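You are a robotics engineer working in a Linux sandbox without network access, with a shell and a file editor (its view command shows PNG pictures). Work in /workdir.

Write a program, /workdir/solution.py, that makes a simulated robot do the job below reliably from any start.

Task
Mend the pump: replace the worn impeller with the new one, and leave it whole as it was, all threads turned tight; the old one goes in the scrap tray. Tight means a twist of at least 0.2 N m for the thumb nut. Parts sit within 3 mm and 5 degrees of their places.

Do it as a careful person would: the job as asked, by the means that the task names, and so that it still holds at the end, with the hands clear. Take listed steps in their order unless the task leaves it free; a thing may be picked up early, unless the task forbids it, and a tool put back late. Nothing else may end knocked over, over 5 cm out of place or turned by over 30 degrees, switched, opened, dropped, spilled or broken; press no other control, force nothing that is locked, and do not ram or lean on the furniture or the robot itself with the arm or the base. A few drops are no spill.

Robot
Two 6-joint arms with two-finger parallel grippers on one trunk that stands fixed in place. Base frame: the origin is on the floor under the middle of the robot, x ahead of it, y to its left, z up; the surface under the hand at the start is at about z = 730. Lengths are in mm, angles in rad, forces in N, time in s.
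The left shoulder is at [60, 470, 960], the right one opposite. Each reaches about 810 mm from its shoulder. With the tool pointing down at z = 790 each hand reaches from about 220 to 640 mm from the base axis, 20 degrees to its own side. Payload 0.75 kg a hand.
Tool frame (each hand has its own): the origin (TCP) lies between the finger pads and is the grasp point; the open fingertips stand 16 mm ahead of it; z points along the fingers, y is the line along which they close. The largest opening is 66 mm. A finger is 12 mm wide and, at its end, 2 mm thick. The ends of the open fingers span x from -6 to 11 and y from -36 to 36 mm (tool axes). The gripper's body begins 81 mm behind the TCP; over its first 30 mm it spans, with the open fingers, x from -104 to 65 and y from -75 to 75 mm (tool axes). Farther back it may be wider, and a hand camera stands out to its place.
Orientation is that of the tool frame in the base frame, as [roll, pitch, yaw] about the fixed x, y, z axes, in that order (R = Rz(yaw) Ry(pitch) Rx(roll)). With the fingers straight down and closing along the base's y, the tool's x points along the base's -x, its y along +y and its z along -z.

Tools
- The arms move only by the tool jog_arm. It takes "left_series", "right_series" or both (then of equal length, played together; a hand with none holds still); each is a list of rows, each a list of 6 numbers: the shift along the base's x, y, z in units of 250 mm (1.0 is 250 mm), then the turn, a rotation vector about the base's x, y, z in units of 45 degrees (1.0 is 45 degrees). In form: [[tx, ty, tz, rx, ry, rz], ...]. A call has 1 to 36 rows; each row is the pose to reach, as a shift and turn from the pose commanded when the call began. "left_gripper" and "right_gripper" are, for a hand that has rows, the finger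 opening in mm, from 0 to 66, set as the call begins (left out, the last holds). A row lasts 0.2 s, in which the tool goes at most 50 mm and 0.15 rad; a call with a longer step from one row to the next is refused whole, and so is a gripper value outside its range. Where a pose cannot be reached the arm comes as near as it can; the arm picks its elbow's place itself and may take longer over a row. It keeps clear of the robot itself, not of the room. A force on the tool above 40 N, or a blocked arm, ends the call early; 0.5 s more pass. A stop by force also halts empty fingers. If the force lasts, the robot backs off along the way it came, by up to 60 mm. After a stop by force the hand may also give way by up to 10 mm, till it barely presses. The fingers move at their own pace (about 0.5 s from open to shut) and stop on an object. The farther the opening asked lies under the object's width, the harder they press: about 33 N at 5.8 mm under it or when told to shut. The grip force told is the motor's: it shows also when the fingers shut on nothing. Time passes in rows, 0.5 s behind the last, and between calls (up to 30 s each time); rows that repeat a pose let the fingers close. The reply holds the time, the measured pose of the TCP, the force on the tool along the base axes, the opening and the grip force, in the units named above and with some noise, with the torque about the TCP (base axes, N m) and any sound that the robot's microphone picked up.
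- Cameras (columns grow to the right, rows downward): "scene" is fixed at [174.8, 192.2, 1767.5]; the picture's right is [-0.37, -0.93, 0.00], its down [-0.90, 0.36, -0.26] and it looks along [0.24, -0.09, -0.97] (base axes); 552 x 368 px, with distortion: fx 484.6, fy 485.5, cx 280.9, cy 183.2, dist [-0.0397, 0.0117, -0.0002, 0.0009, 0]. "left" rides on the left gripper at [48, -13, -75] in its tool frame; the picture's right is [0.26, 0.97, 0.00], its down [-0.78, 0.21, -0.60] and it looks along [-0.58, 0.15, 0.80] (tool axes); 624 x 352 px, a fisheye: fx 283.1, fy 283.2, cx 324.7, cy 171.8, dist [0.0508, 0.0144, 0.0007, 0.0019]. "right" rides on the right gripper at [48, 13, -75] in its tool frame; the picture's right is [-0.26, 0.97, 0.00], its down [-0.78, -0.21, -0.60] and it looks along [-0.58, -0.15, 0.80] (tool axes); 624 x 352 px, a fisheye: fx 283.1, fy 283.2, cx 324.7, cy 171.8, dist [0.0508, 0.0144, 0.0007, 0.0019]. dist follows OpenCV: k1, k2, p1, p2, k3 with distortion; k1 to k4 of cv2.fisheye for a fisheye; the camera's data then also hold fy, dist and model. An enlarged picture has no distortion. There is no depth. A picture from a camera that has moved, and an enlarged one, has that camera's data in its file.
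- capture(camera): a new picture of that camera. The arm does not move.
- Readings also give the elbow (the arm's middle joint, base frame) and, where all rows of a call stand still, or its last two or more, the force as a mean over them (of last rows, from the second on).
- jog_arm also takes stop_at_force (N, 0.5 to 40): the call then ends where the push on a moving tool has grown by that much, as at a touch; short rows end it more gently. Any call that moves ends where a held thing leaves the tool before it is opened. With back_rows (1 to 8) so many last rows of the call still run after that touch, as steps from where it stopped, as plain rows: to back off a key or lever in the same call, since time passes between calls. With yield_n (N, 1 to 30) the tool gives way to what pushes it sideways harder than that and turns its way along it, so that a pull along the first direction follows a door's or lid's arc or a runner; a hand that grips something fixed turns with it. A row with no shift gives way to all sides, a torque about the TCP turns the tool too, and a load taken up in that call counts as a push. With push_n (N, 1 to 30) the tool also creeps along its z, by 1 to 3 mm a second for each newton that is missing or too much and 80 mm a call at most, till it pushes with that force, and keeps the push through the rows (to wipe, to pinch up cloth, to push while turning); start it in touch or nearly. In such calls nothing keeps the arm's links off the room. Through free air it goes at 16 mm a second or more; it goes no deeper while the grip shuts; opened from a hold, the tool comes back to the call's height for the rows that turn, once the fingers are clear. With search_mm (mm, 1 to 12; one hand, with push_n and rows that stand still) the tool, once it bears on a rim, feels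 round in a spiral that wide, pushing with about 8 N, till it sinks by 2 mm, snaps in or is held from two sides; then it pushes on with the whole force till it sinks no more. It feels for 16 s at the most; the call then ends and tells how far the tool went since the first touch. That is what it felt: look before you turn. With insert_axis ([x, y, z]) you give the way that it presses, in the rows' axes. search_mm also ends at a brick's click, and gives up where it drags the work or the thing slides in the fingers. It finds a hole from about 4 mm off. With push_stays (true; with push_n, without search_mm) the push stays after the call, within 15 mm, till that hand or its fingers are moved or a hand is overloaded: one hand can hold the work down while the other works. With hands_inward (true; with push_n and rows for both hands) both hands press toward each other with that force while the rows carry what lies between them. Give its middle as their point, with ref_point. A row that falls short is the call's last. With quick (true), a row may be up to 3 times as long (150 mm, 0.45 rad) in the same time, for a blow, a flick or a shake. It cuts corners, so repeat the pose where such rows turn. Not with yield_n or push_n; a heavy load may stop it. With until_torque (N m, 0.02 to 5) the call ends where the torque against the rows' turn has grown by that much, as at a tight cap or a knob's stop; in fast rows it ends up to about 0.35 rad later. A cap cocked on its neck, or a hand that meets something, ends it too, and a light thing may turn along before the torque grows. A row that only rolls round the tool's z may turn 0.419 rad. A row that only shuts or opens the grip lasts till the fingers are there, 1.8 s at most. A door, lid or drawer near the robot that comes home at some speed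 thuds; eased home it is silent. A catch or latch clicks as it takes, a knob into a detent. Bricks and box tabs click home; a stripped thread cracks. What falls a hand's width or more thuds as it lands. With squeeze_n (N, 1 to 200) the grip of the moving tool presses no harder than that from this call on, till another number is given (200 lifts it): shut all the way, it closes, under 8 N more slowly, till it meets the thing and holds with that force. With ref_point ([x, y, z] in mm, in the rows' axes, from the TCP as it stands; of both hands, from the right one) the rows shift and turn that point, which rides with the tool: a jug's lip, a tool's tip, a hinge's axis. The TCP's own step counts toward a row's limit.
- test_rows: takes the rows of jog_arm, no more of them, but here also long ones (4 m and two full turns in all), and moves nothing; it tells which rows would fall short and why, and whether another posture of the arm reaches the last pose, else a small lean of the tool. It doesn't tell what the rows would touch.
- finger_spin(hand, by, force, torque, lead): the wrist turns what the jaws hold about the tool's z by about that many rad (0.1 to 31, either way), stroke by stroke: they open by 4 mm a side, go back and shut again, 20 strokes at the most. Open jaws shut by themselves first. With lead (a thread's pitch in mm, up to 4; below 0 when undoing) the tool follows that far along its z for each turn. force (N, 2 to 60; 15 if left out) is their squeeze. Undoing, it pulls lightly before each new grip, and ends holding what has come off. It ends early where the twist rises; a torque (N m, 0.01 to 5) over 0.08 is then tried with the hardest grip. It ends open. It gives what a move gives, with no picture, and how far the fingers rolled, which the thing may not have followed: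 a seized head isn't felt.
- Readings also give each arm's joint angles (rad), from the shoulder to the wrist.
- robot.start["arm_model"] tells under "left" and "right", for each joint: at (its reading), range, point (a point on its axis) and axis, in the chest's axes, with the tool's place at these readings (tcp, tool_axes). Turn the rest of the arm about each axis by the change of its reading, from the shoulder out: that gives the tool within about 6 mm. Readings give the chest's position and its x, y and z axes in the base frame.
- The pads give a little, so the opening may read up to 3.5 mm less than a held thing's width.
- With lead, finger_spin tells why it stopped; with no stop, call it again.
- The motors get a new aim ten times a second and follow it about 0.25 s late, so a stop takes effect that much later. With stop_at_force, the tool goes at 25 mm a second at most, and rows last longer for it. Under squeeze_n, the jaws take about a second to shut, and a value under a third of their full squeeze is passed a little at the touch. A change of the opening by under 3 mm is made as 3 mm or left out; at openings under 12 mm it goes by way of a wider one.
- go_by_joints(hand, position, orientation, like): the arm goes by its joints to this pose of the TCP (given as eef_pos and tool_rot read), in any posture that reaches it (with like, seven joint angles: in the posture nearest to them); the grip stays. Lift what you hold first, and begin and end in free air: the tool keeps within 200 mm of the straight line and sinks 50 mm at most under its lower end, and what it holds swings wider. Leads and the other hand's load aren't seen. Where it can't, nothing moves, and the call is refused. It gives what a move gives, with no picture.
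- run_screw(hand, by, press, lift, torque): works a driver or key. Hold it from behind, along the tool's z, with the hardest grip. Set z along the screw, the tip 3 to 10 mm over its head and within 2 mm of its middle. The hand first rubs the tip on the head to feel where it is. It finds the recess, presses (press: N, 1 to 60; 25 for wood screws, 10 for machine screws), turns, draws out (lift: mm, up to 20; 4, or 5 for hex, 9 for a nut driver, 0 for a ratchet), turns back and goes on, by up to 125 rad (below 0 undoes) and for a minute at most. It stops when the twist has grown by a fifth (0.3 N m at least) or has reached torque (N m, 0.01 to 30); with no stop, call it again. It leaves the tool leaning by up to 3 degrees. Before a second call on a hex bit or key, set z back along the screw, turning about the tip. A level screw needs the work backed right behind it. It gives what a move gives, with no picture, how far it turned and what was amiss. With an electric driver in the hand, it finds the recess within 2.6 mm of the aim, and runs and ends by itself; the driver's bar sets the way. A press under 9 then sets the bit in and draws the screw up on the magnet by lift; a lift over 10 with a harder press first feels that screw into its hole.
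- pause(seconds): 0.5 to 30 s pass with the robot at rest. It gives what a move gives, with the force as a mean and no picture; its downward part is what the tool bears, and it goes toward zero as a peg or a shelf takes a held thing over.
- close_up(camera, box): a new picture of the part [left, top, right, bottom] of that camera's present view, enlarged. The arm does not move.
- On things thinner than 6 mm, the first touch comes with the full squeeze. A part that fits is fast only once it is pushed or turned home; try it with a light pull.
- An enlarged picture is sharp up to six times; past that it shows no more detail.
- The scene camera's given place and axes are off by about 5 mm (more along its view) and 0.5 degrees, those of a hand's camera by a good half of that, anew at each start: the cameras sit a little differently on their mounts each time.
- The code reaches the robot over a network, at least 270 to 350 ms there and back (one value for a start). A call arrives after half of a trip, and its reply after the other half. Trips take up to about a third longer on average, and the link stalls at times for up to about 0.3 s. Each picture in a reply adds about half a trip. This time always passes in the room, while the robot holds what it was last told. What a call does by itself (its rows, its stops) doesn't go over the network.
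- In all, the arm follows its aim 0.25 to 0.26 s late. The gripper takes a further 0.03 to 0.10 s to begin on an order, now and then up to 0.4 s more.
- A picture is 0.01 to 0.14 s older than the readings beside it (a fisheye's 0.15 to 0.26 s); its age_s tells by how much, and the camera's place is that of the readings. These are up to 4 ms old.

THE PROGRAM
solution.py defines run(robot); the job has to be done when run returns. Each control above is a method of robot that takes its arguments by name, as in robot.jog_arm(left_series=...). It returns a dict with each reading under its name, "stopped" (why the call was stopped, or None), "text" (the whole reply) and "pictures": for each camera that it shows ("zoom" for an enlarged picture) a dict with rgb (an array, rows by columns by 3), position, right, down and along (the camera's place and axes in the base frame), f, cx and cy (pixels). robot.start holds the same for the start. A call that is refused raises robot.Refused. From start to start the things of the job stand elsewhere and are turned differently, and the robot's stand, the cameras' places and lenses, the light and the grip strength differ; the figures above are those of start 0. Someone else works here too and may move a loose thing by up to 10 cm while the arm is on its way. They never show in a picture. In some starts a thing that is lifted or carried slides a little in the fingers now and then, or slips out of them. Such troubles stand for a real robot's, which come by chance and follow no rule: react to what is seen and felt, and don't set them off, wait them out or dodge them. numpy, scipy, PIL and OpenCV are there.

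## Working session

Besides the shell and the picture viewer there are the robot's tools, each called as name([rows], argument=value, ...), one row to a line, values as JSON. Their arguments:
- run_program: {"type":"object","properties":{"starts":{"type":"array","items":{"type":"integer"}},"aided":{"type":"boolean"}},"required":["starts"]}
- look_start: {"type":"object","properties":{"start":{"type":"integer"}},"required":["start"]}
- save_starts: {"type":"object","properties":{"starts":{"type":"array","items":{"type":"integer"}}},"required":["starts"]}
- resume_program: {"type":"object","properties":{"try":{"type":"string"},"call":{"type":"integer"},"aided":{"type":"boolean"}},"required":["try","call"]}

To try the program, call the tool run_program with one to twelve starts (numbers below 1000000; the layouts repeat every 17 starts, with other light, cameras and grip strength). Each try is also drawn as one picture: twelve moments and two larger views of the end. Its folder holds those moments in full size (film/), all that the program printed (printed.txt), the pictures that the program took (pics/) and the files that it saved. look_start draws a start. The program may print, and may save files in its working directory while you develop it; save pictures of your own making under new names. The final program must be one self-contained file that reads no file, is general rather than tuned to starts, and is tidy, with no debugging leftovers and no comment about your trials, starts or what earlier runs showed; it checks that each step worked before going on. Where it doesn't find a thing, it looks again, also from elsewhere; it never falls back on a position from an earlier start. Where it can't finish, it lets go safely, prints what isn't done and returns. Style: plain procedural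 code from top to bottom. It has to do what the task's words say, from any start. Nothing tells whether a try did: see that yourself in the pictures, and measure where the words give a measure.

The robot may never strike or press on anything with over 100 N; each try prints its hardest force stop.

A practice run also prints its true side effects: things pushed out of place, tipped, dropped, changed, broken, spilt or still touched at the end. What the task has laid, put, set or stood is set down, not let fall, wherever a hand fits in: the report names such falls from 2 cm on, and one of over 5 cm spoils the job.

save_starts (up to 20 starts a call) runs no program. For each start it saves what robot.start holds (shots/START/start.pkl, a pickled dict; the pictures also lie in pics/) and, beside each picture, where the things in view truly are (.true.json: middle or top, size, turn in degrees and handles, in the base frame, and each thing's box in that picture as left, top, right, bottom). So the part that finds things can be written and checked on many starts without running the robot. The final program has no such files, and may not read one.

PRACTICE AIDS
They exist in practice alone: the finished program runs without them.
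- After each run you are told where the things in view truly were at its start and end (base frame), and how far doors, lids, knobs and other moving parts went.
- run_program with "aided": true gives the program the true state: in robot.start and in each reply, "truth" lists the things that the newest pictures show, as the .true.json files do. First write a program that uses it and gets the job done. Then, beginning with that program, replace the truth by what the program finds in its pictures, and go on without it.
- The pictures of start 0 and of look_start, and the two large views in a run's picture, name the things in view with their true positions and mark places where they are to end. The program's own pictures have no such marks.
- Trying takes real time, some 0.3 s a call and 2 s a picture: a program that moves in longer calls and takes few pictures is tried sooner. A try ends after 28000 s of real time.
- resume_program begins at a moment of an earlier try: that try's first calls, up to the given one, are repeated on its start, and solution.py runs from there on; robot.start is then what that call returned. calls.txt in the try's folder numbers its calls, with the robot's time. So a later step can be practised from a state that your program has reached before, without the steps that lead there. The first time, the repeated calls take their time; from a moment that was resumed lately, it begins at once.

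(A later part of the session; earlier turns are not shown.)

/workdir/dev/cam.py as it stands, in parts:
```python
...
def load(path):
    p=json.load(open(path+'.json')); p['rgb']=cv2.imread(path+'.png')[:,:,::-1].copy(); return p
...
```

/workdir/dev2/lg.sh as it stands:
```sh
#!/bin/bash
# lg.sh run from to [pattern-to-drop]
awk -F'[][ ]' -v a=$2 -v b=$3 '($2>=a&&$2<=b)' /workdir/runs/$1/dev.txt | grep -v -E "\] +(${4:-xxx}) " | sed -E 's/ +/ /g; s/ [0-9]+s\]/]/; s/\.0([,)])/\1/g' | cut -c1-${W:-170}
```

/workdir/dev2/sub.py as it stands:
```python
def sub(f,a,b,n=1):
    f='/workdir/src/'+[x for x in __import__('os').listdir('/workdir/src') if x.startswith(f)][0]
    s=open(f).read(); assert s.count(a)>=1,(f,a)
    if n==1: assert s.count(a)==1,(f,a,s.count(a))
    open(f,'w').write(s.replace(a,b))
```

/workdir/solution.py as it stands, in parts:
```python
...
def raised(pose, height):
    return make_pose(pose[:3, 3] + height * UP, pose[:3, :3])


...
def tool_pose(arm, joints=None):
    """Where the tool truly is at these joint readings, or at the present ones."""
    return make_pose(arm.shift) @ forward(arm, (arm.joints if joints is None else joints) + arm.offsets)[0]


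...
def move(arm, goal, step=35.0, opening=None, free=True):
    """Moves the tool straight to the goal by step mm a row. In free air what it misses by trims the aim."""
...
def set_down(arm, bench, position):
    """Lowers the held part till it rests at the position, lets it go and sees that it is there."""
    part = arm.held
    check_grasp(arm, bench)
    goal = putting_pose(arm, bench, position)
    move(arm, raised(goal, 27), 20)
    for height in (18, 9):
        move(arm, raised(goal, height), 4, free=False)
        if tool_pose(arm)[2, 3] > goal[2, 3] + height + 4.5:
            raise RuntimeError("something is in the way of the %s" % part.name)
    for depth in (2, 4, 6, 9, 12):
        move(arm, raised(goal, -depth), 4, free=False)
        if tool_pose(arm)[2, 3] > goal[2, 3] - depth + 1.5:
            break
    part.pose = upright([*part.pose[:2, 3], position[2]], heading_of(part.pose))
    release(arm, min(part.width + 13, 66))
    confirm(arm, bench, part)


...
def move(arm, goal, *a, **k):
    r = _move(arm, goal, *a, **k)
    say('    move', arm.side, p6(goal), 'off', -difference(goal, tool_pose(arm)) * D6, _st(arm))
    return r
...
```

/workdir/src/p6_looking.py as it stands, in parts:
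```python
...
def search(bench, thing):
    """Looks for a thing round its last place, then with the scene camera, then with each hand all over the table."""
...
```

```bash
cd /workdir && W=200 dev2/lg.sh 041_start105 186 300 "settle" | head -150
```

```text
[186] move left (548.2 310.3 924.0 | h -6.5 tilt 0.4 -0.1) off [-1.77 -1.69 -0.77 0.04 0.09 0.08] F [ 3. -0.8 0.1] T [ 0.02 0.15 -0.02] w 65.7 0
[187] move left (476.3 132.6 924.0 | h -39.0 tilt 1.3 -1.1) off [-0.73 -0.18 1.4 -0.06 -0.12 0.01] F [ 2.6 -2.4 1.1] T [0.12 0.09 0.04] w 65.7 0
[188] move left (476.3 132.6 892.1 | h -39.0 tilt 1.3 -1.1) off [ 0.69 0.35 1.6 -0.16 -0.19 0.09] F [-1.2 2. -1.8] T [-0.11 -0.17 0. ] w 65.7 0
[189] fit 44 pump share 0.75 n 235 (476.8 132.4 742.3 | h 0.2 tilt 0.0 0) moved [ 0.25 0.01 -0.16 -0.01 0.02 0.02] [(487, 130, 802, -90, 0)]
[190] move left (476.5 132.6 866.0 | h -39.0 tilt 1.3 -1.1) off [-0.06 0.79 0.24 -0.07 -0.12 -0.11] F [-2.4 2.7 -1.1] T [-0.09 -0.14 0.02] w 32.7 0
[191] move left (476.5 132.6 850.0 | h -39.0 tilt 1.3 -1.1) off [ 0.77 -0.14 -0.85 -0.08 0.03 -0.06] F [-0.1 0.6 -0.6] T [-0.09 -0.12 0. ] w 32.7 0
[193] fingers 0 F [ 4.7 -5. 4. ] T [0.13 0.25 0. ] w 19.2 33
[194] STOP stopped in row 11 (left hand): the held thing left the tool; the commanded pose is now the measured one
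[194] TEXT stopped in row 11 (left hand): the held thing left the tool; the commanded pose is now the measured one
[195] TROUBLE in pick the worn impeller slipped out of the fingers
[195] RECOVER
[196] fingers 32.0 F [ 1.4 -1.4 0.4] T [0. 0.07 0.04] w 32.1 0
[197] move left (475.4 134.1 915.6 | h -39.0 tilt 1.5 -0.9) off [-1.14 0.03 -0.4 0.12 0.27 -0.09] F [ 2.1 -1.6 0.7] T [0.04 0.1 0.03] w 32.1 0
[198] move left (474.3 134.1 924.0 | h -39.0 tilt 1.2 -0.8) off [-0.95 0.41 -1.44 0.07 0.09 -0.03] F [-1.7 0.5 -0.6] T [0. 0.07 0.04] w 32.1 0
[198] SEARCH worn impeller
[198] SPOT_FROM_HAND left worn impeller
[199] move left (429.0 171.6 964.0 | h -39.0 tilt 0.0 0) off [-0.09 -1.27 -1.6 0.06 0. -0.1 ] F [ 1.3 -0.4 -1. ] T [-0.04 -0.1 0. ] w 66.0 0
[201] fit 45 worn impeller share 0.20 n 25 (488.5 129.4 821.0 | h 0.0 tilt 0.0 -0) moved [ 0.27 11.27 1.01 0.01 0. 0. ] [(480, 130, 831, -96, 0)]
[201] fit 46 worn impeller share 0.27 n 39 (483.2 132.1 820.3 | h -0.0 tilt 12.1 4.2) moved [-5.06 13.96 0.31 -4.23 12.22 -0.01] [(480, 130, 831, -96, 0)]
[201] fit 47 worn impeller share 0.24 n 35 (483.2 121.7 820.8 | h -0.1 tilt 3.1 -18.2) moved [-4.97 3.52 0.79 4.17 3.14 0.34] [(480, 130, 831, -96, 0)]
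[201] fit 48 worn impeller share 0.27 n 34 (483.6 132.8 822.0 | h -0.1 tilt 7.7 4.1) moved [-4.61 14.58 2. -4.11 -6.61 0.4 ] [(480, 130, 831, -96, 0)]
[201] fit 49 worn impeller share 0.23 n 21 (489.7 126.2 820.3 | h -0.0 tilt -3.2 19.8) moved [ 1.46 7.98 0.34 -5.86 -3.26 0.41] [(480, 130, 831, -96, 0)]
[201] fit 50 worn impeller share 0.76 n 103 (475.9 132.4 820.4 | h -0.0 tilt 0.3 -0.7) moved [-12.32 14.27 0.44 0.68 14.61 0.07] [(480, 130, 831, -96, 0)]
[201] SCRAP
[201] PARK left worn impeller
[201] PICK left worn impeller
[202] move left (475.7 132.7 962.7 | h -50.5 tilt 1.1 -1.3) off [-1.95 1.98 -0.41 -0.04 0.03 0.05] F [-2.2 2. -0.7] T [ 0.02 0.06 -0.03] w 66.0 0
[203] move left (475.7 132.7 892.1 | h -50.5 tilt 1.1 -1.3) off [-0.99 0.48 -0.19 -0.07 -0.11 0.07] F [ 2.4 -2.4 0.1] T [ 0.01 -0.04 0. ] w 66.0 0
[204] fit 51 worn impeller share 0.85 n 114 (476.5 132.0 820.3 | h -0.0 tilt -0.0 0) moved [ 0.6 -0.46 -0.14 -0. -0. -0. ] [(480, 130, 831, -96, 0)]
[205] move left (476.3 132.2 866.0 | h -50.5 tilt 1.1 -1.3) off [ 0.1 -0.51 0.16 -0.04 0.04 0.03] F [-1.8 1.3 -1.4] T [-0.06 -0.14 -0.02] w 33.0 0
[206] move left (476.3 132.2 850.0 | h -50.5 tilt 1.1 -1.3) off [-0.8 0.86 0.84 0.14 0.18 0.14] F [-4. 4.2 -1. ] T [-0.1 -0.14 0.02] w 33.0 0
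[208] fingers 0 F [-0.4 0.7 0. ] T [-0.09 -0.14 -0.03] w 19.5 33
[209] move left (476.6 132.5 895.9 | h -50.3 tilt 1.2 -1.2) off [-0.82 0.76 -3.22 0.35 0.2 -0.05] F [ 3.3 -2.9 -2.6] T [-0.01 -0.02 0.02] w 19.5 33
[210] move left (475.8 133.3 924.0 | h -50.4 tilt 1.0 -0.9) off [ 0. 0.37 -2.12 0.25 0.31 -0.14] F [ 3.6 -2.1 -1.2] T [0.13 0.09 0.02] w 19.5 33
[211] move left (345.9 -17.7 924.0 | h -59.4 tilt 1.0 -1.4) off [ 0.18 0.89 0.9 -2.21 -1.46 0.18] F [ 5.1 -7.5 0.6] T [ 0.12 0.07 -0.02] w 19.5 33
[212] move left (345.9 -17.7 802.9 | h -59.4 tilt 1.0 -1.4) off [-0.22 0.91 0.35 0.09 0.24 -0.3 ] F [-2.6 4. -2.3] T [-0.01 -0.06 -0.01] w 19.5 33
[212] SET_DOWN left
[212] CHECK_GRASP left
[213] fit 52 worn impeller share 0.90 n 93 (345.9 -16.9 772.6 | h -9.3 tilt 0.2 -0.2) moved [-0.07 0.19 -0.22 0.21 0.08 -0.01] [(348, -19, 784, -106, 0)]
[213] fit 53 worn impeller share 0.91 n 94 (345.9 -16.9 772.6 | h -9.3 tilt 0.2 -0.4) moved [-0.07 0.19 -0.21 0.38 0.08 0. ] [(348, -19, 784, -106, 0)]
[214] move left (346.0 -17.8 800.1 | h -59.4 tilt 1.1 -1.6) off [ 0.8 -1. 1.66 -0.32 -0.08 0.01] F [-1.7 2.7 -2.5] T [-0.12 -0.09 0. ] w 19.5 32
[215] move left (346.0 -17.8 791.1 | h -59.4 tilt 1.1 -1.6) off [ 0.04 0.24 0.44 0.12 0.19 -0.03] F [-3.8 5.6 -2.2] T [-0.13 -0.14 0.03] w 19.5 34
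[216] move left (346.0 -17.8 782.1 | h -59.4 tilt 1.1 -1.6) off [-0.5 -0.68 -0.47 -0.03 -0.11 0.01] F [ 4. -6.5 -2.7] T [0.14 0.09 0. ] w 19.5 33
[217] move left (346.0 -17.8 771.1 | h -59.4 tilt 1.1 -1.6) off [ 0.26 -1.11 2.34 -0.18 -0.08 0.03] F [-3.1 8.5 -2.6] T [-0.13 -0.11 -0.02] w 19.5 33
[218] fingers 33 F [-1.4 2.5 0. ] T [-0.14 -0.07 -0.02] w 33.3 0
[219] move left (346.2 -19.0 786.0 | h -59.4 tilt 1.2 -1.8) off [-0.88 0.65 -0.81 0.06 -0.09 -0.02] F [ 4. -7.4 -0.8] T [ 0.12 0.04 -0.03] w 33.3 0
[220] move left (346.2 -19.0 816.0 | h -59.4 tilt 1.2 -1.8) off [-1.17 0.95 -1.82 0.38 0.15 -0.12] F [ 0.1 -1.5 -0.7] T [0.14 0.05 0.02] w 66.0 0
[221] fit 54 worn impeller share 0.93 n 137 (345.9 -18.9 741.9 | h -11.3 tilt 0.0 -0) moved [-0.63 0.27 -0.1 0.01 0. -2.2 ] [(349, -22, 753, -106, 0)]
[222] move left (345.1 -18.1 924.0 | h -59.4 tilt 1.0 -1.4) off [-0. 0.12 -0.73 0.02 0.05 -0.07] F [ 4.7 -9. 1.9] T [0.17 0.09 0.02] w 66.0 0
[223] move left (330.0 600.0 1010.1 | h 25.8 tilt 0.0 0) off [-0.1 0.99 1.03 -0.09 0.03 0.08] F [1.1 1.1 0.1] T [-0.14 0.1 0.05] w 66.0 0
[224] move right (350.2 -50.6 992.3 | h 55.3 tilt 14.6 21.1) off [-0.79 2.31 1.42 0.13 -0.12 0.28] F [-0.7 -0.7 -1.1] T [ 0.09 -0.08 0.01] w 66.0 0
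[225] fit 55 pump share 0.80 n 269 (486.2 135.0 738.7 | h -0.5 tilt -1.6 0.8) moved [ 9.43 2.61 -3.53 -0.76 -1.61 -0.66] [(487, 130, 802, -90, 0)]
[226] move right (378.6 -9.5 942.3 | h 86.8 tilt 11.6 16.8) off [ 1.03 -1.34 2.3 -0.01 -0.01 0.1 ] F [-0.1 -0.6 -1.6] T [-0.14 0.12 0.02] w 66.0 0
[227] fit 56 pump share 0.79 n 271 (476.2 131.2 741.9 | h -0.2 tilt -0.1 0.1) moved [-0.57 -1.18 -0.37 -0.07 -0.15 -0.33] [(487, 130, 802, -90, 0)]
[228] move right (378.6 -9.5 942.3 | h 23.8 tilt 11.6 16.8) off [-0.97 1.2 -2.44 -0.18 -0.01 0.24] F [ 2.3 3.9 -0.1] T [ 0.07 0.01 -0.02] w 66.0 0
[229] fit 57 pump share 0.80 n 206 (477.9 132.7 742.2 | h 0.3 tilt 0.1 -0.3) moved [ 1.16 0.33 -0.07 0.28 0.09 0.12] [(487, 130, 802, -90, 0)]
[230] move right (321.7 -91.7 932.3 | h 55.3 tilt 22.6 32.6) off [ 0.96 0.27 3.22 0.44 -0.18 -0.21] F [ 1.4 0.7 -1.2] T [ 0.15 -0.07 0.01] w 66.0 0
[231] fit 58 pump share 0.77 n 255 (478.0 130.4 743.8 | h -0.1 tilt 0.1 -0.3) moved [ 1.18 -1.91 1.52 0.27 0.06 -0.21] [(487, 130, 802, -90, 0)]
[231] fit 59 fingers share 1.00 n 72 (-2.1 2.2 4.1 | h 0.1 tilt 0.1 0.1) moved [-2.14 2.21 4.13 -0.12 0.07 0.14] 
[231] fit 60 fingers share 1.00 n 72 (-2.1 2.2 4.1 | h 0.1 tilt 0.1 0.1) moved [-2.13 2.22 7.12 -0.12 0.07 0.15] 
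[231] fit 61 fingers share 1.00 n 72 (-2.1 2.2 4.1 | h 0.1 tilt 0.1 0.1) moved [-2.13 2.22 1.14 -0.12 0.06 0.14] 
[231] fit 62 fingers share 0.64 n 46 (0.8 4.8 -2.8 | h 0.0 tilt 0.0 0) moved [ 0.81 4.8 3.23 -0.04 0.01 0.02] 
[231] fit 63 fingers share 1.00 n 72 (-2.1 2.2 4.2 | h 0.1 tilt 0.1 0.1) moved [-2.14 2.21 -1.85 -0.12 0.06 0.14] 
[231] calib right [ 0.81 -0.06 -0.39 1.73 1.08 -0.15] [10.82 -7.74 0.73] [ 2.25 -2.25 -4.06 0.01 -0.19 -0.11]
[232] move right (474.7 -34.5 931.9 | h 47.7 tilt 0.0 0) off [-0.98 1.56 2.62 6.06 -5.18 0.06] F [-4.8 -4.8 -2.7] T [ 0.07 -0.09 0.01] w 66.0 0
[233] move right (474.7 -34.5 892.0 | h 47.7 tilt 0.0 0) off [ 0.91 1.99 -2.84 3.31 -2.83 0.01] F [ 0. 0.8 -0.4] T [ 0.12 -0.12 -0.03] w 66.0 0
[234] fit 64 scrap tray share 0.61 n 120 (478.9 -34.8 741.6 | h -86.2 tilt -0.0 0) moved [ 4.2 -0.25 -0.35 -0. -0. 0.55] [(480, -37, 754, 93, 0)]
[234] PICK right worn impeller
[235] move right (475.4 -32.7 924.0 | h 47.7 tilt 2.9 3.4) off [ 0.98 1.02 -1.08 2.28 -2.07 -0.09] F [-4. -4.7 -2.6] T [ 0.14 -0.06 0.01] w 66.0 0
[236] move right (344.8 -20.7 924.0 | h 59.1 tilt 5.4 9) off [-0.6 0.93 0.65 0.22 -0.21 0.02] F [3.1 3.9 0.4] T [-0.05 -0.02 0.02] w 66.0 0
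[237] move right (344.8 -20.7 814.3 | h 59.1 tilt 5.4 9) off [0.71 0.45 1.38 0.27 0.08 0.08] F [-0.4 0.7 -0.1] T [-0.05 0.01 0.01] w 66.0 0
[238] fit 65 worn impeller share 0.00 n 0 (345.9 -18.9 741.9 | h -11.3 tilt 0.0 0) moved [0. 0. 0. 0. 0. 0.] [(371, -86, 753, -104, 0)]
[238] fit 66 worn impeller share 0.00 n 0 (345.9 -18.9 741.9 | h -11.3 tilt 0.0 0) moved [0. 0. 0. 0. 0. 0.] [(371, -86, 753, -104, 0)]
[238] fit 67 worn impeller share 0.00 n 0 (345.9 -18.9 741.9 | h -11.3 tilt 0.0 -14.2) moved [0. 0. 0. 0. 0. 0.] [(371, -86, 753, -104, 0)]
[238] fit 68 worn impeller share 0.02 n 2 (335.6 -18.6 742.1 | h -11.3 tilt 13.5 0) moved [-10.31 0.3 0.16 -0.05 -0.75 0. ] [(371, -86, 753, -104, 0)]
[238] fit 69 worn impeller share 0.01 n 2 (341.9 -13.4 741.8 | h -11.3 tilt -0.7 14.8) moved [-3.99 5.58 -0.09 -0.6 -0.73 0.07] [(371, -86, 753, -104, 0)]
[238] fit 70 worn impeller share 0.02 n 2 (345.9 -15.8 741.9 | h -11.3 tilt -14.2 -0.6) moved [ 0.01 3.13 0.05 0.6 -0.01 0.07] [(371, -86, 753, -104, 0)]
[238] TROUBLE in pick the worn impeller is not where it was
[238] RECOVER
[239] fingers 66.0 F [ 0.5 -0.7 -0.6] T [ 0. -0.02 0.01] w 66.0 0
[240] move right (345.6 -20.0 836.0 | h 59.1 tilt 5.3 9.3) off [-1.61 0.26 0.33 -0.04 -0.06 0.05] F [-1.3 -3.5 -1.4] T [ 0.11 -0.11 -0.01] w 66.0 0
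[241] move right (344.0 -19.8 924.0 | h 59.2 tilt 5.4 9.3) off [-1.29 -0.5 1.17 -0.03 -0.02 -0.12] F [-2.3 -2.8 -2.3] T [ 0.07 -0.12 0. ] w 66.0 0
[241] SEARCH worn impeller
[241] SPOT_FROM_HAND right worn impeller
[242] move right (315.0 -70.4 964.0 | h 59.1 tilt 0.0 0) off [-1. 0.37 -0.04 0.26 -0.14 0.19] F [-2.1 -4.7 -1.3] T [ 0.12 -0.04 0.02] w 66.0 0
[244] fit 71 worn impeller share 0.89 n 144 (371.6 -87.0 742.1 | h -0.0 tilt -0.1 0) moved [ 6.86 0.37 0.14 -0.01 -0.06 -0. ] [(371, -86, 753, -104, 0)]
[244] SCRAP
[245] move right (478.9 -34.8 964.1 | h 47.3 tilt 0.0 0) off [-0.74 1.51 0.48 8.22 -7.56 -0.05] F [-4.7 -5.2 -3. ] T [ 0.11 -0.02 -0.01] w 66.0 0
[246] move right (478.9 -34.8 891.6 | h 47.3 tilt 0.0 0) off [ 0.48 0.65 1.27 4.18 -3.66 -0.08] F [-5.1 -5.9 -2.4] T [ 0.13 -0.07 0. ] w 66.0 0
[247] fit 72 scrap tray share 0.58 n 110 (478.8 -34.7 741.5 | h -86.2 tilt -0.0 0) moved [-0.09 0.05 -0.11 -0. -0. -0.01] [(480, -37, 754, 93, 0)]
[247] PICK right worn impeller
[248] move right (478.8 -34.3 924.0 | h 47.3 tilt 3.7 4.1) off [ 0.01 0.6 -0.99 1.81 -1.55 0. ] F [-1.2 -2.1 -0.9] T [ 0. -0.02 0.01] w 66.0 0
[249] move right (370.3 -88.6 924.0 | h 52.4 tilt 6.4 8.4) off [-0.87 1.27 1.28 0.3 -0.09 -0.08] F [ 1. 2.7 -0.3] T [-0.03 -0.07 0. ] w 66.0 0
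[250] move right (370.3 -88.6 814.4 | h 52.4 tilt 6.4 8.4) off [ 0.53 -0.47 -0.8 -0.06 -0.11 0.16] F [ 0.6 0.3 -1.8] T [ 0.06 -0.03 -0.03] w 66.0 0
[251] fit 73 worn impeller share 0.96 n 125 (370.7 -85.1 742.3 | h 0.0 tilt -0.0 0) moved [-0.89 1.97 0.33 -0.03 -0.01 0.01] [(371, -86, 753, -104, 0)]
[252] move right (369.5 -86.7 788.8 | h 52.6 tilt 6.4 8.4) off [-2.23 -1.38 -0.39 -0.22 0.07 0.05] F [ 0.1 0.9 -0.2] T [-0.08 0.08 0.01] w 33.0 0
[253] move right (369.5 -86.7 772.8 | h 52.6 tilt 6.4 8.4) off [-1.77 0.01 0.38 0.12 0.13 0.18] F [ 0.1 -0.1 -0.8] T [ 0.01 -0.06 0.06] w 33.0 0
[258] fingers 0 F [1.1 1.2 1. ] T [-0.13 0.2 0.01] w 18.0 33
[259] move right (369.1 -87.1 788.0 | h 52.5 tilt 6.9 8.6) off [-0.16 0.21 0.82 0.1 -0.24 0.06] F [ 1.2 2.4 -3. ] T [ 0.07 -0.04 -0.02] w 18.0 34
[260] move right (368.9 -86.9 924.0 | h 52.6 tilt 7.1 8.7) off [ 0.28 1.87 0.61 0.15 -0.08 0.19] F [ 2.7 4.3 -1.6] T [-0.14 0.12 -0.03] w 18.0 33
[261] move right (458.5 -43.8 924.0 | h 24.5 tilt 10.1 4.3) off [-0.53 -0.43 1.37 -0.01 -0.13 -0.22] F [-2.7 -1.9 -2.8] T [ 0.04 -0.11 0.02] w 18.0 33
[262] move right (458.5 -43.8 841.2 | h 24.5 tilt 10.1 4.3) off [ 2.38 -0.71 0.07 0.21 -0.1 -0.08] F [ 1.2 0.7 -2.7] T [ 0.06 -0.07 0.01] w 18.0 33
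[263] fit 74 scrap tray share 0.77 n 59 (478.8 -34.5 741.1 | h -86.0 tilt -0.0 0) moved [ 0.05 0.28 -0.43 -0. -0.01 0.12] [(480, -37, 754, 93, 0)]
[264] move right (476.3 -35.7 826.2 | h 24.5 tilt 10.1 4.3) off [ 1.7 -0.77 1.12 0.1 -0.03 -0.03] F [-3.8 -4.5 -3.9] T [ 0.14 -0.04 0.02] w 18.0 32
[264] SET_DOWN right
[264] CHECK_GRASP right
[265] fit 75 worn impeller share 0.84 n 88 (480.7 -35.2 796.9 | h -27.9 tilt -0.2 0.1) moved [ 0.29 0.21 0.08 -0.22 0.01 -0.01] [(482, -39, 807, -132, 0)]
[265] fit 76 worn impeller share 0.85 n 89 (480.7 -35.3 796.9 | h -27.9 tilt -0.3 0.8) moved [ 0.28 0.08 0.13 -0.84 -0.11 -0.01] [(482, -39, 807, -132, 0)]
[266] move right (476.0 -36.0 803.1 | h 24.4 tilt 10.1 4.6) off [-1.83 1.15 -2.7 -0.17 0.27 -0.04] F [ 3.2 3.2 -4. ] T [ 0.01 -0.09 0. ] w 18.0 33
[267] move right (476.0 -36.0 794.1 | h 24.4 tilt 10.1 4.6) off [ 0.4 -1.33 1.97 0.1 -0.06 -0.06] F [-1.1 -2. -2.6] T [-0.07 0.04 0.01] w 18.0 33
[268] move right (476.0 -36.0 785.1 | h 24.4 tilt 10.1 4.6) off [ 0.1 1.13 4.85 0.13 -0.3 -0.15] F [ 2.4 3.7 -1.9] T [-0.13 0.06 0. ] w 18.0 33
[268] TROUBLE in set_down something is in the way of the worn impeller
[268] RECOVER
[269] move right (476.1 -34.9 809.9 | h 24.3 tilt 10.4 4.7) off [ 0.57 0.53 1. 0.39 -0.25 0.05] F [ 2.5 3.5 -2.3] T [ 0.08 -0.03 -0.01] w 18.0 34
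[270] move right (476.7 -34.4 924.0 | h 24.3 tilt 10.7 5) off [-0.28 0.22 -2. 1.08 -1.22 0.1 ] F [ 5.9 6.6 -1.3] T [-0.04 0.13 -0.01] w 18.0 33
[270] SCRAP
[270] PARK right worn impeller
[271] move right (344.7 -35.6 924.0 | h 58.2 tilt 5.9 9.4) off [ 0.35 -0.42 0.73 0.19 0.05 0.13] F [ 2.2 2.7 -1.8] T [-0.01 0.06 -0.03] w 18.0 33
[272] move right (344.7 -35.6 802.6 | h 58.2 tilt 5.9 9.4) off [-1.16 0.89 2.19 0.12 -0.25 -0.09] F [ 1.8 1.8 -2.4] T [-0.13 0.04 0. ] w 18.0 34
[272] SET_DOWN right
[272] CHECK_GRASP right
[273] fit 77 worn impeller share 0.88 n 92 (344.6 -32.1 774.4 | h 5.8 tilt -0.2 -0) moved [ 0.04 -0.05 0.14 -0.09 0.08 -0. ] [(346, -33, 785, -98, 0)]
[273] fit 78 worn impeller share 0.89 n 93 (344.6 -32.1 774.4 | h 5.8 tilt -0.2 0.1) moved [ 0.05 -0.05 0.11 -0.21 0.01 -0. ] [(346, -33, 785, -98, 0)]
[274] move right (344.6 -35.6 799.4 | h 58.2 tilt 6.0 9.5) off [ 0.86 1.62 4.43 0.46 -0.37 0.02] F [ 1.2 0.5 -2.9] T [ 0.11 -0.02 -0.01] w 18.0 33
[275] move right (344.6 -35.6 790.4 | h 58.2 tilt 6.0 9.5) off [-1.39 -0.7 -0.08 0.04 0.05 0.03] F [-0.8 -2.8 -2.7] T [ 0.05 -0.07 -0.02] w 18.0 33
[276] move right (344.6 -35.6 781.4 | h 58.2 tilt 6.0 9.5) off [ 0.28 -0.2 -0.01 -0.16 -0.17 0.06] F [-1.3 -2. -2.7] T [ 0.15 -0.02 0.02] w 18.0 32
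[277] move right (344.6 -35.6 770.4 | h 58.2 tilt 6.0 9.5) off [ 0.78 0.1 2.17 -0.04 -0.2 0.16] F [ 1.5 2. -1.2] T [-0.14 0.11 -0.03] w 18.0 33
[278] fingers 33 F [-0.9 -1.5 -0.9] T [ 0.1 -0.09 0.02] w 33.0 0
[279] move right (345.2 -35.3 784.8 | h 58.4 tilt 6.0 9.5) off [ 0.57 -0.46 -0.66 -0.16 0.06 0.14] F [ 1. 1.7 -0.4] T [-0.14 0.09 -0.03] w 33.0 0
[280] move right (345.2 -35.3 814.8 | h 58.4 tilt 6.0 9.5) off [ 0.02 1.25 -0.19 0.07 0. 0.18] F [1.5 2.4 0.3] T [ 0.05 0. -0.02] w 66.0 0
[281] fit 79 worn impeller share 0.96 n 121 (346.7 -33.0 742.0 | h 6.0 tilt -0.0 0) moved [-0.4 -0.08 0.03 -0.03 -0.02 0. ] [(348, -34, 753, -98, 0)]
[282] move right (344.9 -33.9 924.0 | h 58.7 tilt 6.1 9.6) off [-0.11 -2.13 -0.59 -0.03 0.07 0.16] F [ 0.7 -1.4 0.1] T [-0.11 0.13 -0.01] w 66.0 0
[283] move right (478.8 -34.7 924.0 | h 47.4 tilt 0.0 0) off [-0.2 -0.5 1.58 5.58 -5.43 -0.11] F [-0.6 -0.3 0.2] T [0. 0.08 0.04] w 66.0 0
[284] move right (478.8 -34.7 891.5 | h 47.4 tilt 0.0 0) off [ 0.46 0.49 5.65 4.4 -4.02 -0.11] F [1.3 2.5 1.7] T [-0.08 0.05 0. ] w 66.0 0
[285] fit 80 scrap tray share 0.63 n 119 (479.0 -34.7 741.3 | h -86.3 tilt 0.0 0) moved [ 0.25 0.05 -0.26 -0. 0. -0.14] [(480, -37, 754, 93, 0)]
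[285] PICK right worn impeller
[286] move right (478.7 -34.3 924.0 | h 47.2 tilt 4.1 4.4) off [ 0.97 -0.32 -2.69 1.03 -0.94 -0.04] F [6. 6.4 1.7] T [-0.13 0.1 0. ] w 66.0 0
[287] move right (345.6 -34.7 924.0 | h 58.2 tilt 5.6 9) off [ 0.82 0.51 -2.07 0.14 -0.12 -0.12] F [2.8 5. 1.6] T [-0.16 0.03 -0.01] w 66.0 0
[288] move right (345.6 -34.7 814.5 | h 58.2 tilt 5.6 9) off [-0.2 -1.38 -1.51 -0.11 0.01 0.16] F [-0.4 -0.1 0.1] T [-0.09 0.02 0.01] w 66.0 0
[289] fit 81 worn impeller share 0.98 n 127 (346.8 -33.2 742.0 | h 6.0 tilt -0.0 0) moved [ 0.13 -0.19 0. -0.03 -0.01 -0. ] [(348, -34, 753, -98, 0)]
[290] move right (345.8 -34.9 788.5 | h 58.2 tilt 5.6 9) off [-0.69 -0.79 -1.95 -0.31 0.34 0.04] F [-2.2 -2.2 -0.6] T [ 0.06 0.01 -0.01] w 33.0 0
[291] move right (345.8 -34.9 772.5 | h 58.2 tilt 5.6 9) off [-0. -0.35 -1.13 -0.17 -0.07 -0.23] F [ 1.6 0.6 -0.8] T [ 0.05 -0.05 0.02] w 33.0 0
[292] fingers 0 F [ 1.5 1.9 -0.7] T [-0.01 -0.06 0.06] w 18.0 33
[293] move right (345.7 -35.2 786.4 | h 58.1 tilt 5.5 8.8) off [ 0.04 0.12 -0.46 -0. -0.02 0.32] F [ 1.8 3.7 -2. ] T [-0.1 0.09 -0.03] w 18.0 33
[294] move right (345.7 -35.1 924.0 | h 58.4 tilt 5.5 8.9) off [-1.18 0.88 0.45 0.01 0.03 -0.02] F [-2.7 -3.8 -3.7] T [ 0.13 -0.06 -0.02] w 18.0 33
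[295] move right (459.0 -43.8 924.0 | h 24.4 tilt 9.5 4.3) off [ 0.13 -0.12 1.15 -0.03 -0.02 0. ] F [-1.8 -2.6 -3.1] T [ 0.12 -0.06 0.04] w 18.0 33
[296] move right (459.0 -43.8 839.7 | h 24.4 tilt 9.5 4.3) off [ 0.18 -1.16 0.21 0.17 -0.11 -0.19] F [-0.8 0.5 -2.4] T [ 0.08 -0.11 0.03] w 18.0 33
[297] fit 82 scrap tray share 0.73 n 53 (478.9 -34.5 740.9 | h -86.1 tilt -0.0 0) moved [-0.14 0.21 -0.38 -0. -0.01 0.17] [(480, -37, 754, 93, 0)]
[298] move right (476.9 -35.6 824.7 | h 24.4 tilt 9.5 4.3) off [ 1.43 -0.79 2.25 -0.04 -0.21 -0.04] F [ 1.9 2. -2.4] T [-0.13 0.12 -0.06] w 18.0 33
[298] SET_DOWN right
```

```bash
cd /workdir && cat > dev2/slips.py <<'EOF'
import pickle,glob,sys,numpy as np,os,re
for run in sorted(sum([glob.glob('/workdir/runs/%s*'%a) for a in sys.argv[1:]],[])):
    if not os.path.exists(run+'/log.pkl'): continue
    try: L=pickle.load(open(run+'/log.pkl','rb'))
    except Exception: continue
    txt=open(run+'/dev.txt').read() if os.path.exists(run+'/dev.txt') else ''
    for i,l in enumerate(L):
        s=l['r'].get('stopped') or ''
        if 'left the tool' in s:
            side='left' if 'left hand' in s else 'right'
            k=i-1
            while side+'_eef_pos' not in L[k]['r']: k-=1
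            g=i-1
            while g>0 and not (L[g]['kw'].get(side+'_gripper')==0): g-=1
            m=re.search(r'\[(%d|%d) \d+s\] TROUBLE in (\w+) the (.*?) slipped'%(l['n'],l['n']+1),txt)
            name=m.group(3) if m else '?'
            after=None
            for q in L[i+1:]:
                t=[t for t in q['r'].get('truth') or [] if 'centre' in t and t['name'].endswith(name.split()[-1] if 'impeller' not in name else name)]
                if t and q['r']['pictures']: after=[(*map(int,x['centre']),x['tilt']) for x in t]; break
            print(os.path.basename(run),name,m and m.group(2),'t since grip %.1f'%(l['r']['t']-L[g]['r']['t']),'grip',np.round(L[g]['r'][side+'_eef_pos']),'at',np.round(l['r'][side+'_eef_pos']),after)
EOF
python3 dev2/slips.py 01 02 03 04 | cut -c1-220
```

```text
015_start2 ? None t since grip 10.3 grip [529. 130. 887.] at [450. 441. 812.] None
017_start1 ? None t since grip 80.6 grip [428.  58. 879.] at [437.  55. 871.] None
021_start2 new impeller insert t since grip 4.1 grip [398.   2. 776.] at [396.   4. 863.] [(398, 7, 753, 0)]
022_start3 new impeller park t since grip 4.5 grip [ 623. -142.  773.] at [ 620. -143.  892.] [(633, -150, 750, 14)]
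030_start3 ? None t since grip 85.7 grip [ 621. -140.  929.] at [456. -65. 925.] None
033_start100 cover pick t since grip 2.2 grip [481. 436. 769.] at [482. 435. 786.] [(481, 436, 754, 0)]
033_start105 left thumb nut pick t since grip 2.3 grip [479. 197. 878.] at [478. 198. 897.] [(478, 198, 865, 23), (409, 309, 750, 0)]
033_start105 ? None t since grip 28.3 grip [479. 197. 878.] at [489. 217. 872.] None
033_start108 cover park t since grip 10.1 grip [430. 131. 869.] at [485. 435. 827.] [(486, 434, 754, 0)]
033_start109 new impeller pick t since grip 2.3 grip [442. -60. 770.] at [444. -59. 789.] [(443, -60, 753, 0)]
036_start109 ? None t since grip 73.5 grip [479.  11. 882.] at [483.  24. 881.] None
038_start105 worn impeller park t since grip 8.1 grip [480. 131. 850.] at [359.  -3. 923.] [(358, 0, 753, 0)]
041_start105 worn impeller pick t since grip 3.2 grip [480. 131. 848.] at [479. 132. 894.] [(480, 130, 831, 0)]
041_start105 left thumb nut insert t since grip 4.5 grip [477. 310. 764.] at [478. 311. 876.] [(472, 323, 752, 37), (480, 64, 858, 0)]
041_start122 left thumb nut insert t since grip 4.6 grip [479. 310. 765.] at [478. 311. 856.] [(477, 313, 750, 0), (480, 64, 858, 0)]
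041_start129 cover set_down t since grip 17.5 grip [478.  85. 864.] at [528. 387. 787.] [(531, 385, 754, 0)]
```

```bash
cd /workdir && W=200 dev2/lg.sh 041_start105 543 575 "settle" | head -90
```

```text
[543] fingers 0 F [ 0.5 -0.2 -0.8] T [-0.05 -0.09 0.03] w 24.3 33
[544] move left (475.3 312.1 780.2 | h -21.1 tilt -0.0 0) off [-0.22 0.14 -1.6 0.03 -0.01 -0.21] F [ 3.4 -2.1 -1.2] T [ 0.04 -0.02 -0.01] w 24.3 33
[544] INSERT left
[545] STOP stopped in row 6 (left hand): the held thing left the tool; the commanded pose is now the measured one
[545] TEXT stopped in row 6 (left hand): the held thing left the tool; the commanded pose is now the measured one
[546] TROUBLE in insert the left thumb nut slipped out of the fingers
[546] RECOVER
[547] fingers 32.0 F [ 3.2 -0.5 -0.8] T [ 0.06 0.14 -0.03] w 32.1 0
[548] move left (474.3 312.2 896.8 | h -21.6 tilt -0.4 -0) off [-1.96 -0.67 -2.72 0.2 0.3 0.04] F [ 4.3 -1.3 0.1] T [ 0. 0.13 -0.01] w 32.1 0
[549] move left (472.4 311.5 924.0 | h -21.5 tilt -0.7 0.2) off [-1.84 0.12 -1.24 0.15 0.19 -0.12] F [-0.4 -0.3 -1.1] T [0.02 0.09 0. ] w 32.1 0
[549] SEARCH left thumb nut
[549] SPOT_FROM_HAND left left thumb nut
[550] move left (418.6 333.9 964.0 | h -21.1 tilt 0.0 0) off [ 0.4 -0.32 1.75 -0.07 -0.12 0.07] F [ 3.9 -0.5 1.1] T [0.02 0.12 0.02] w 66.0 0
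[552] fit 133 left thumb nut share 0.53 n 40 (469.7 326.7 742.3 | h 0.0 tilt 0.0 0) moved [ 1.56 0.46 0.34 -0. 0. 0.03] [(472, 323, 752, 104, 37), (480, 64, 858, 70, 0)]
[552] fit 134 left thumb nut share 0.61 n 43 (471.0 326.5 746.8 | h 2.2 tilt -15.6 2.9) moved [ 2.82 0.31 4.79 -3.25 -15.76 2.2 ] [(472, 323, 752, 104, 37), (480, 64, 858, 70, 0)]
[552] fit 135 left thumb nut share 0.66 n 50 (469.3 330.6 747.8 | h -1.7 tilt -6.4 -20) moved [ 1.09 4.34 5.79 6.31 -5.94 -2.39] [(472, 323, 752, 104, 37), (480, 64, 858, 70, 0)]
[552] fit 136 left thumb nut share 0.60 n 46 (465.7 325.5 746.9 | h -0.7 tilt 13.8 7.6) moved [-2.51 -0.75 4.87 -7.82 -0.36 0.32] [(472, 323, 752, 104, 37), (480, 64, 858, 70, 0)]
[552] fit 137 left thumb nut share 0.96 n 73 (472.4 322.0 747.3 | h 0.9 tilt -20.2 24.5) moved [ 4.24 -4.19 5.34 -11.96 -20.8 3.49] [(472, 323, 752, 104, 37), (480, 64, 858, 70, 0)]
[552] FASTEN left thumb nut
[552] INSTALL left thumb nut
[552] PARK left left thumb nut
[552] PICK left left thumb nut
[553] move left (468.4 327.0 965.9 | h -31.0 tilt 0.0 0) off [-2.22 -0.55 -0.29 0.02 0.04 -0.15] F [-0.5 -0.7 -0.9] T [-0.02 -0.04 0. ] w 66.0 0
[554] move left (468.4 327.0 804.6 | h -31.0 tilt 0.0 0) off [ 1.92 0. 0.55 -0.05 -0.06 0.22] F [ 2.8 -0.3 -0.4] T [-0.03 0.1 -0.02] w 66.0 0
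[555] fit 138 left thumb nut share 0.93 n 71 (473.1 322.0 748.3 | h 0.9 tilt -22.8 25.3) moved [ 0.69 -0.01 6.29 -1.23 -2.94 0.44] [(472, 323, 752, 104, 37), (480, 64, 858, 70, 0)]
[556] move left (468.5 327.1 784.5 | h -31.0 tilt 0.0 0) off [ 0.52 -0.16 1.06 -0.01 -0.08 -0.04] F [-0.4 -0.7 -1. ] T [-0.03 -0.07 0. ] w 39.0 0
[557] move left (468.5 327.1 768.5 | h -31.0 tilt 0.0 0) off [ 0.68 -0.87 -0.73 -0.07 -0.03 0.12] F [ 2.1 0.1 -0.8] T [-0.09 -0.09 0.01] w 39.0 0
[561] fingers 0 F [-2.7 1. 1.5] T [-0.07 -0.09 0. ] w 25.2 33
[562] move left (468.3 326.4 783.3 | h -30.9 tilt -0.2 0.1) off [-0.71 0.41 -2. -0.02 0.26 -0.04] F [ 3. -1. -0.5] T [ 0.08 0.14 -0.02] w 24.6 34
[563] move left (479.2 324.1 791.7 | h 55.8 tilt -28.1 -19.6) off [ 0.01 2.03 -0.62 0.15 0.01 -0.05] F [-5.5 0.6 1.1] T [ 0.05 -0.2 0.03] w 24.6 33
[563] SET_DOWN left
[563] CHECK_GRASP left
[564] fit 139 left thumb nut share 0.91 n 53 (473.0 321.6 770.1 | h 83.6 tilt 0.1 -0.2) moved [ 0.81 -2.12 -1.39 0.06 0.07 0. ] [(474, 320, 775, -172, 7), (480, 64, 858, 70, 0)]
[564] fit 140 left thumb nut share 0.98 n 60 (472.0 322.2 769.3 | h 83.6 tilt 4.1 -2.5) moved [-0.23 -1.53 -2.21 2.36 4.06 0. ] [(474, 320, 775, -172, 7), (480, 64, 858, 70, 0)]
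[565] move left (477.9 326.5 791.2 | h 52.5 tilt -24.8 -21.5) off [ 0.08 0.61 -3.13 0.22 0.37 -0.13] F [ 1.9 0.9 -2. ] T [-0.01 -0.02 -0.04] w 24.6 33
[566] move left (477.9 326.5 782.2 | h 52.5 tilt -24.8 -21.5) off [-0.24 0.02 0.26 0.04 -0.31 -0.17] F [ 3.1 -0.3 -1.6] T [ 0.05 -0.02 -0.05] w 24.6 33
[567] move left (477.9 326.5 773.2 | h 52.5 tilt -24.8 -21.5) off [ 0.44 -0.06 0.95 -0.03 -0.43 -0.05] F [-0.8 0.7 -0.6] T [ 0. -0.04 0.04] w 24.6 33
[568] move left (477.9 326.5 762.2 | h 52.5 tilt -24.8 -21.5) off [ 0.52 -0.15 4.13 -0.25 -0.27 -0.33] F [2.1 0.2 2.7] T [-0.03 0.15 -0.06] w 24.6 32
[569] fingers 39 F [-0.4 0.4 0.1] T [ 0.03 -0.05 -0.01] w 38.4 0
[570] move left (478.4 326.2 778.4 | h 51.9 tilt -24.7 -21.5) off [ 0.2 0.19 -2.37 0.08 0.05 0.03] F [ 1.2 -0.9 -1.5] T [-0.06 0.03 0.01] w 38.4 0
[571] move left (478.4 326.2 808.4 | h 51.9 tilt -24.7 -21.5) off [-1.59 0.77 -3.12 0.19 0.07 0.08] F [ 4. -0.1 -1.8] T [-0.02 0.01 0. ] w 65.4 0
[572] fit 141 left thumb nut share 0.99 n 67 (472.2 321.9 742.2 | h 83.2 tilt 0.0 -0) moved [-0.73 0.57 0.18 0. 0. -0.01] [(474, 320, 750, -172, 0), (480, 64, 858, 70, 0)]
[572] PICK left left thumb nut
[573] move left (472.2 321.9 806.7 | h -20.0 tilt 0.0 0) off [ 0.02 -0.72 0.18 -0.2 -0.03 -0.21] F [ 2.7 -0.8 -0.1] T [ 0.08 0.06 -0.02] w 65.4 0
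[574] fit 142 left thumb nut share 1.00 n 76 (472.1 322.2 742.5 | h 84.4 tilt -0.0 -0) moved [-0.1 0.23 0.35 0. -0. 1.2 ] [(474, 320, 750, -172, 0), (480, 64, 858, 70, 0)]
[575] move left (472.1 322.2 781.0 | h -20.0 tilt 0.0 0) off [-0.27 -0.42 2.22 -0.15 -0.05 -0.17] F [-0.3 -0.3 -1.2] T [-0.06 -0.13 -0.01] w 38.4 0
```

```bash
cd /workdir && python3 - <<'EOF'
exec(open('/workdir/dev2/sub.py').read())
sub('p7','''    for height in (18, 9):
        move(arm, raised(goal, height), 4, free=False)
        if tool_pose(arm)[2, 3] > goal[2, 3] + height + 4.5:''','''    for height in (16, 7):
        move(arm, raised(goal, height), 4, free=False)
        if tool_pose(arm)[2, 3] > goal[2, 3] + height + 6.5:''')
EOF
cp -r src src_old6; cat src/p*.py > solution.py; python3 -m pyflakes solution.py 2>&1 | head; awk 'length>120{print FILENAME": "FNR}' solution.py; wc solution.py; tail -5 solution.py
```

```text
python3.13: No module named pyflakes
 1557  8742 70083 solution.py
        steps.pop(0)
    bench.missing = None
    if not attempt(bench, withdraw):
        print("The hands could not be taken clear.")
    print("Not done: %s." % "; ".join(step[0] for step in steps) if steps else "The pump is mended.")
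```

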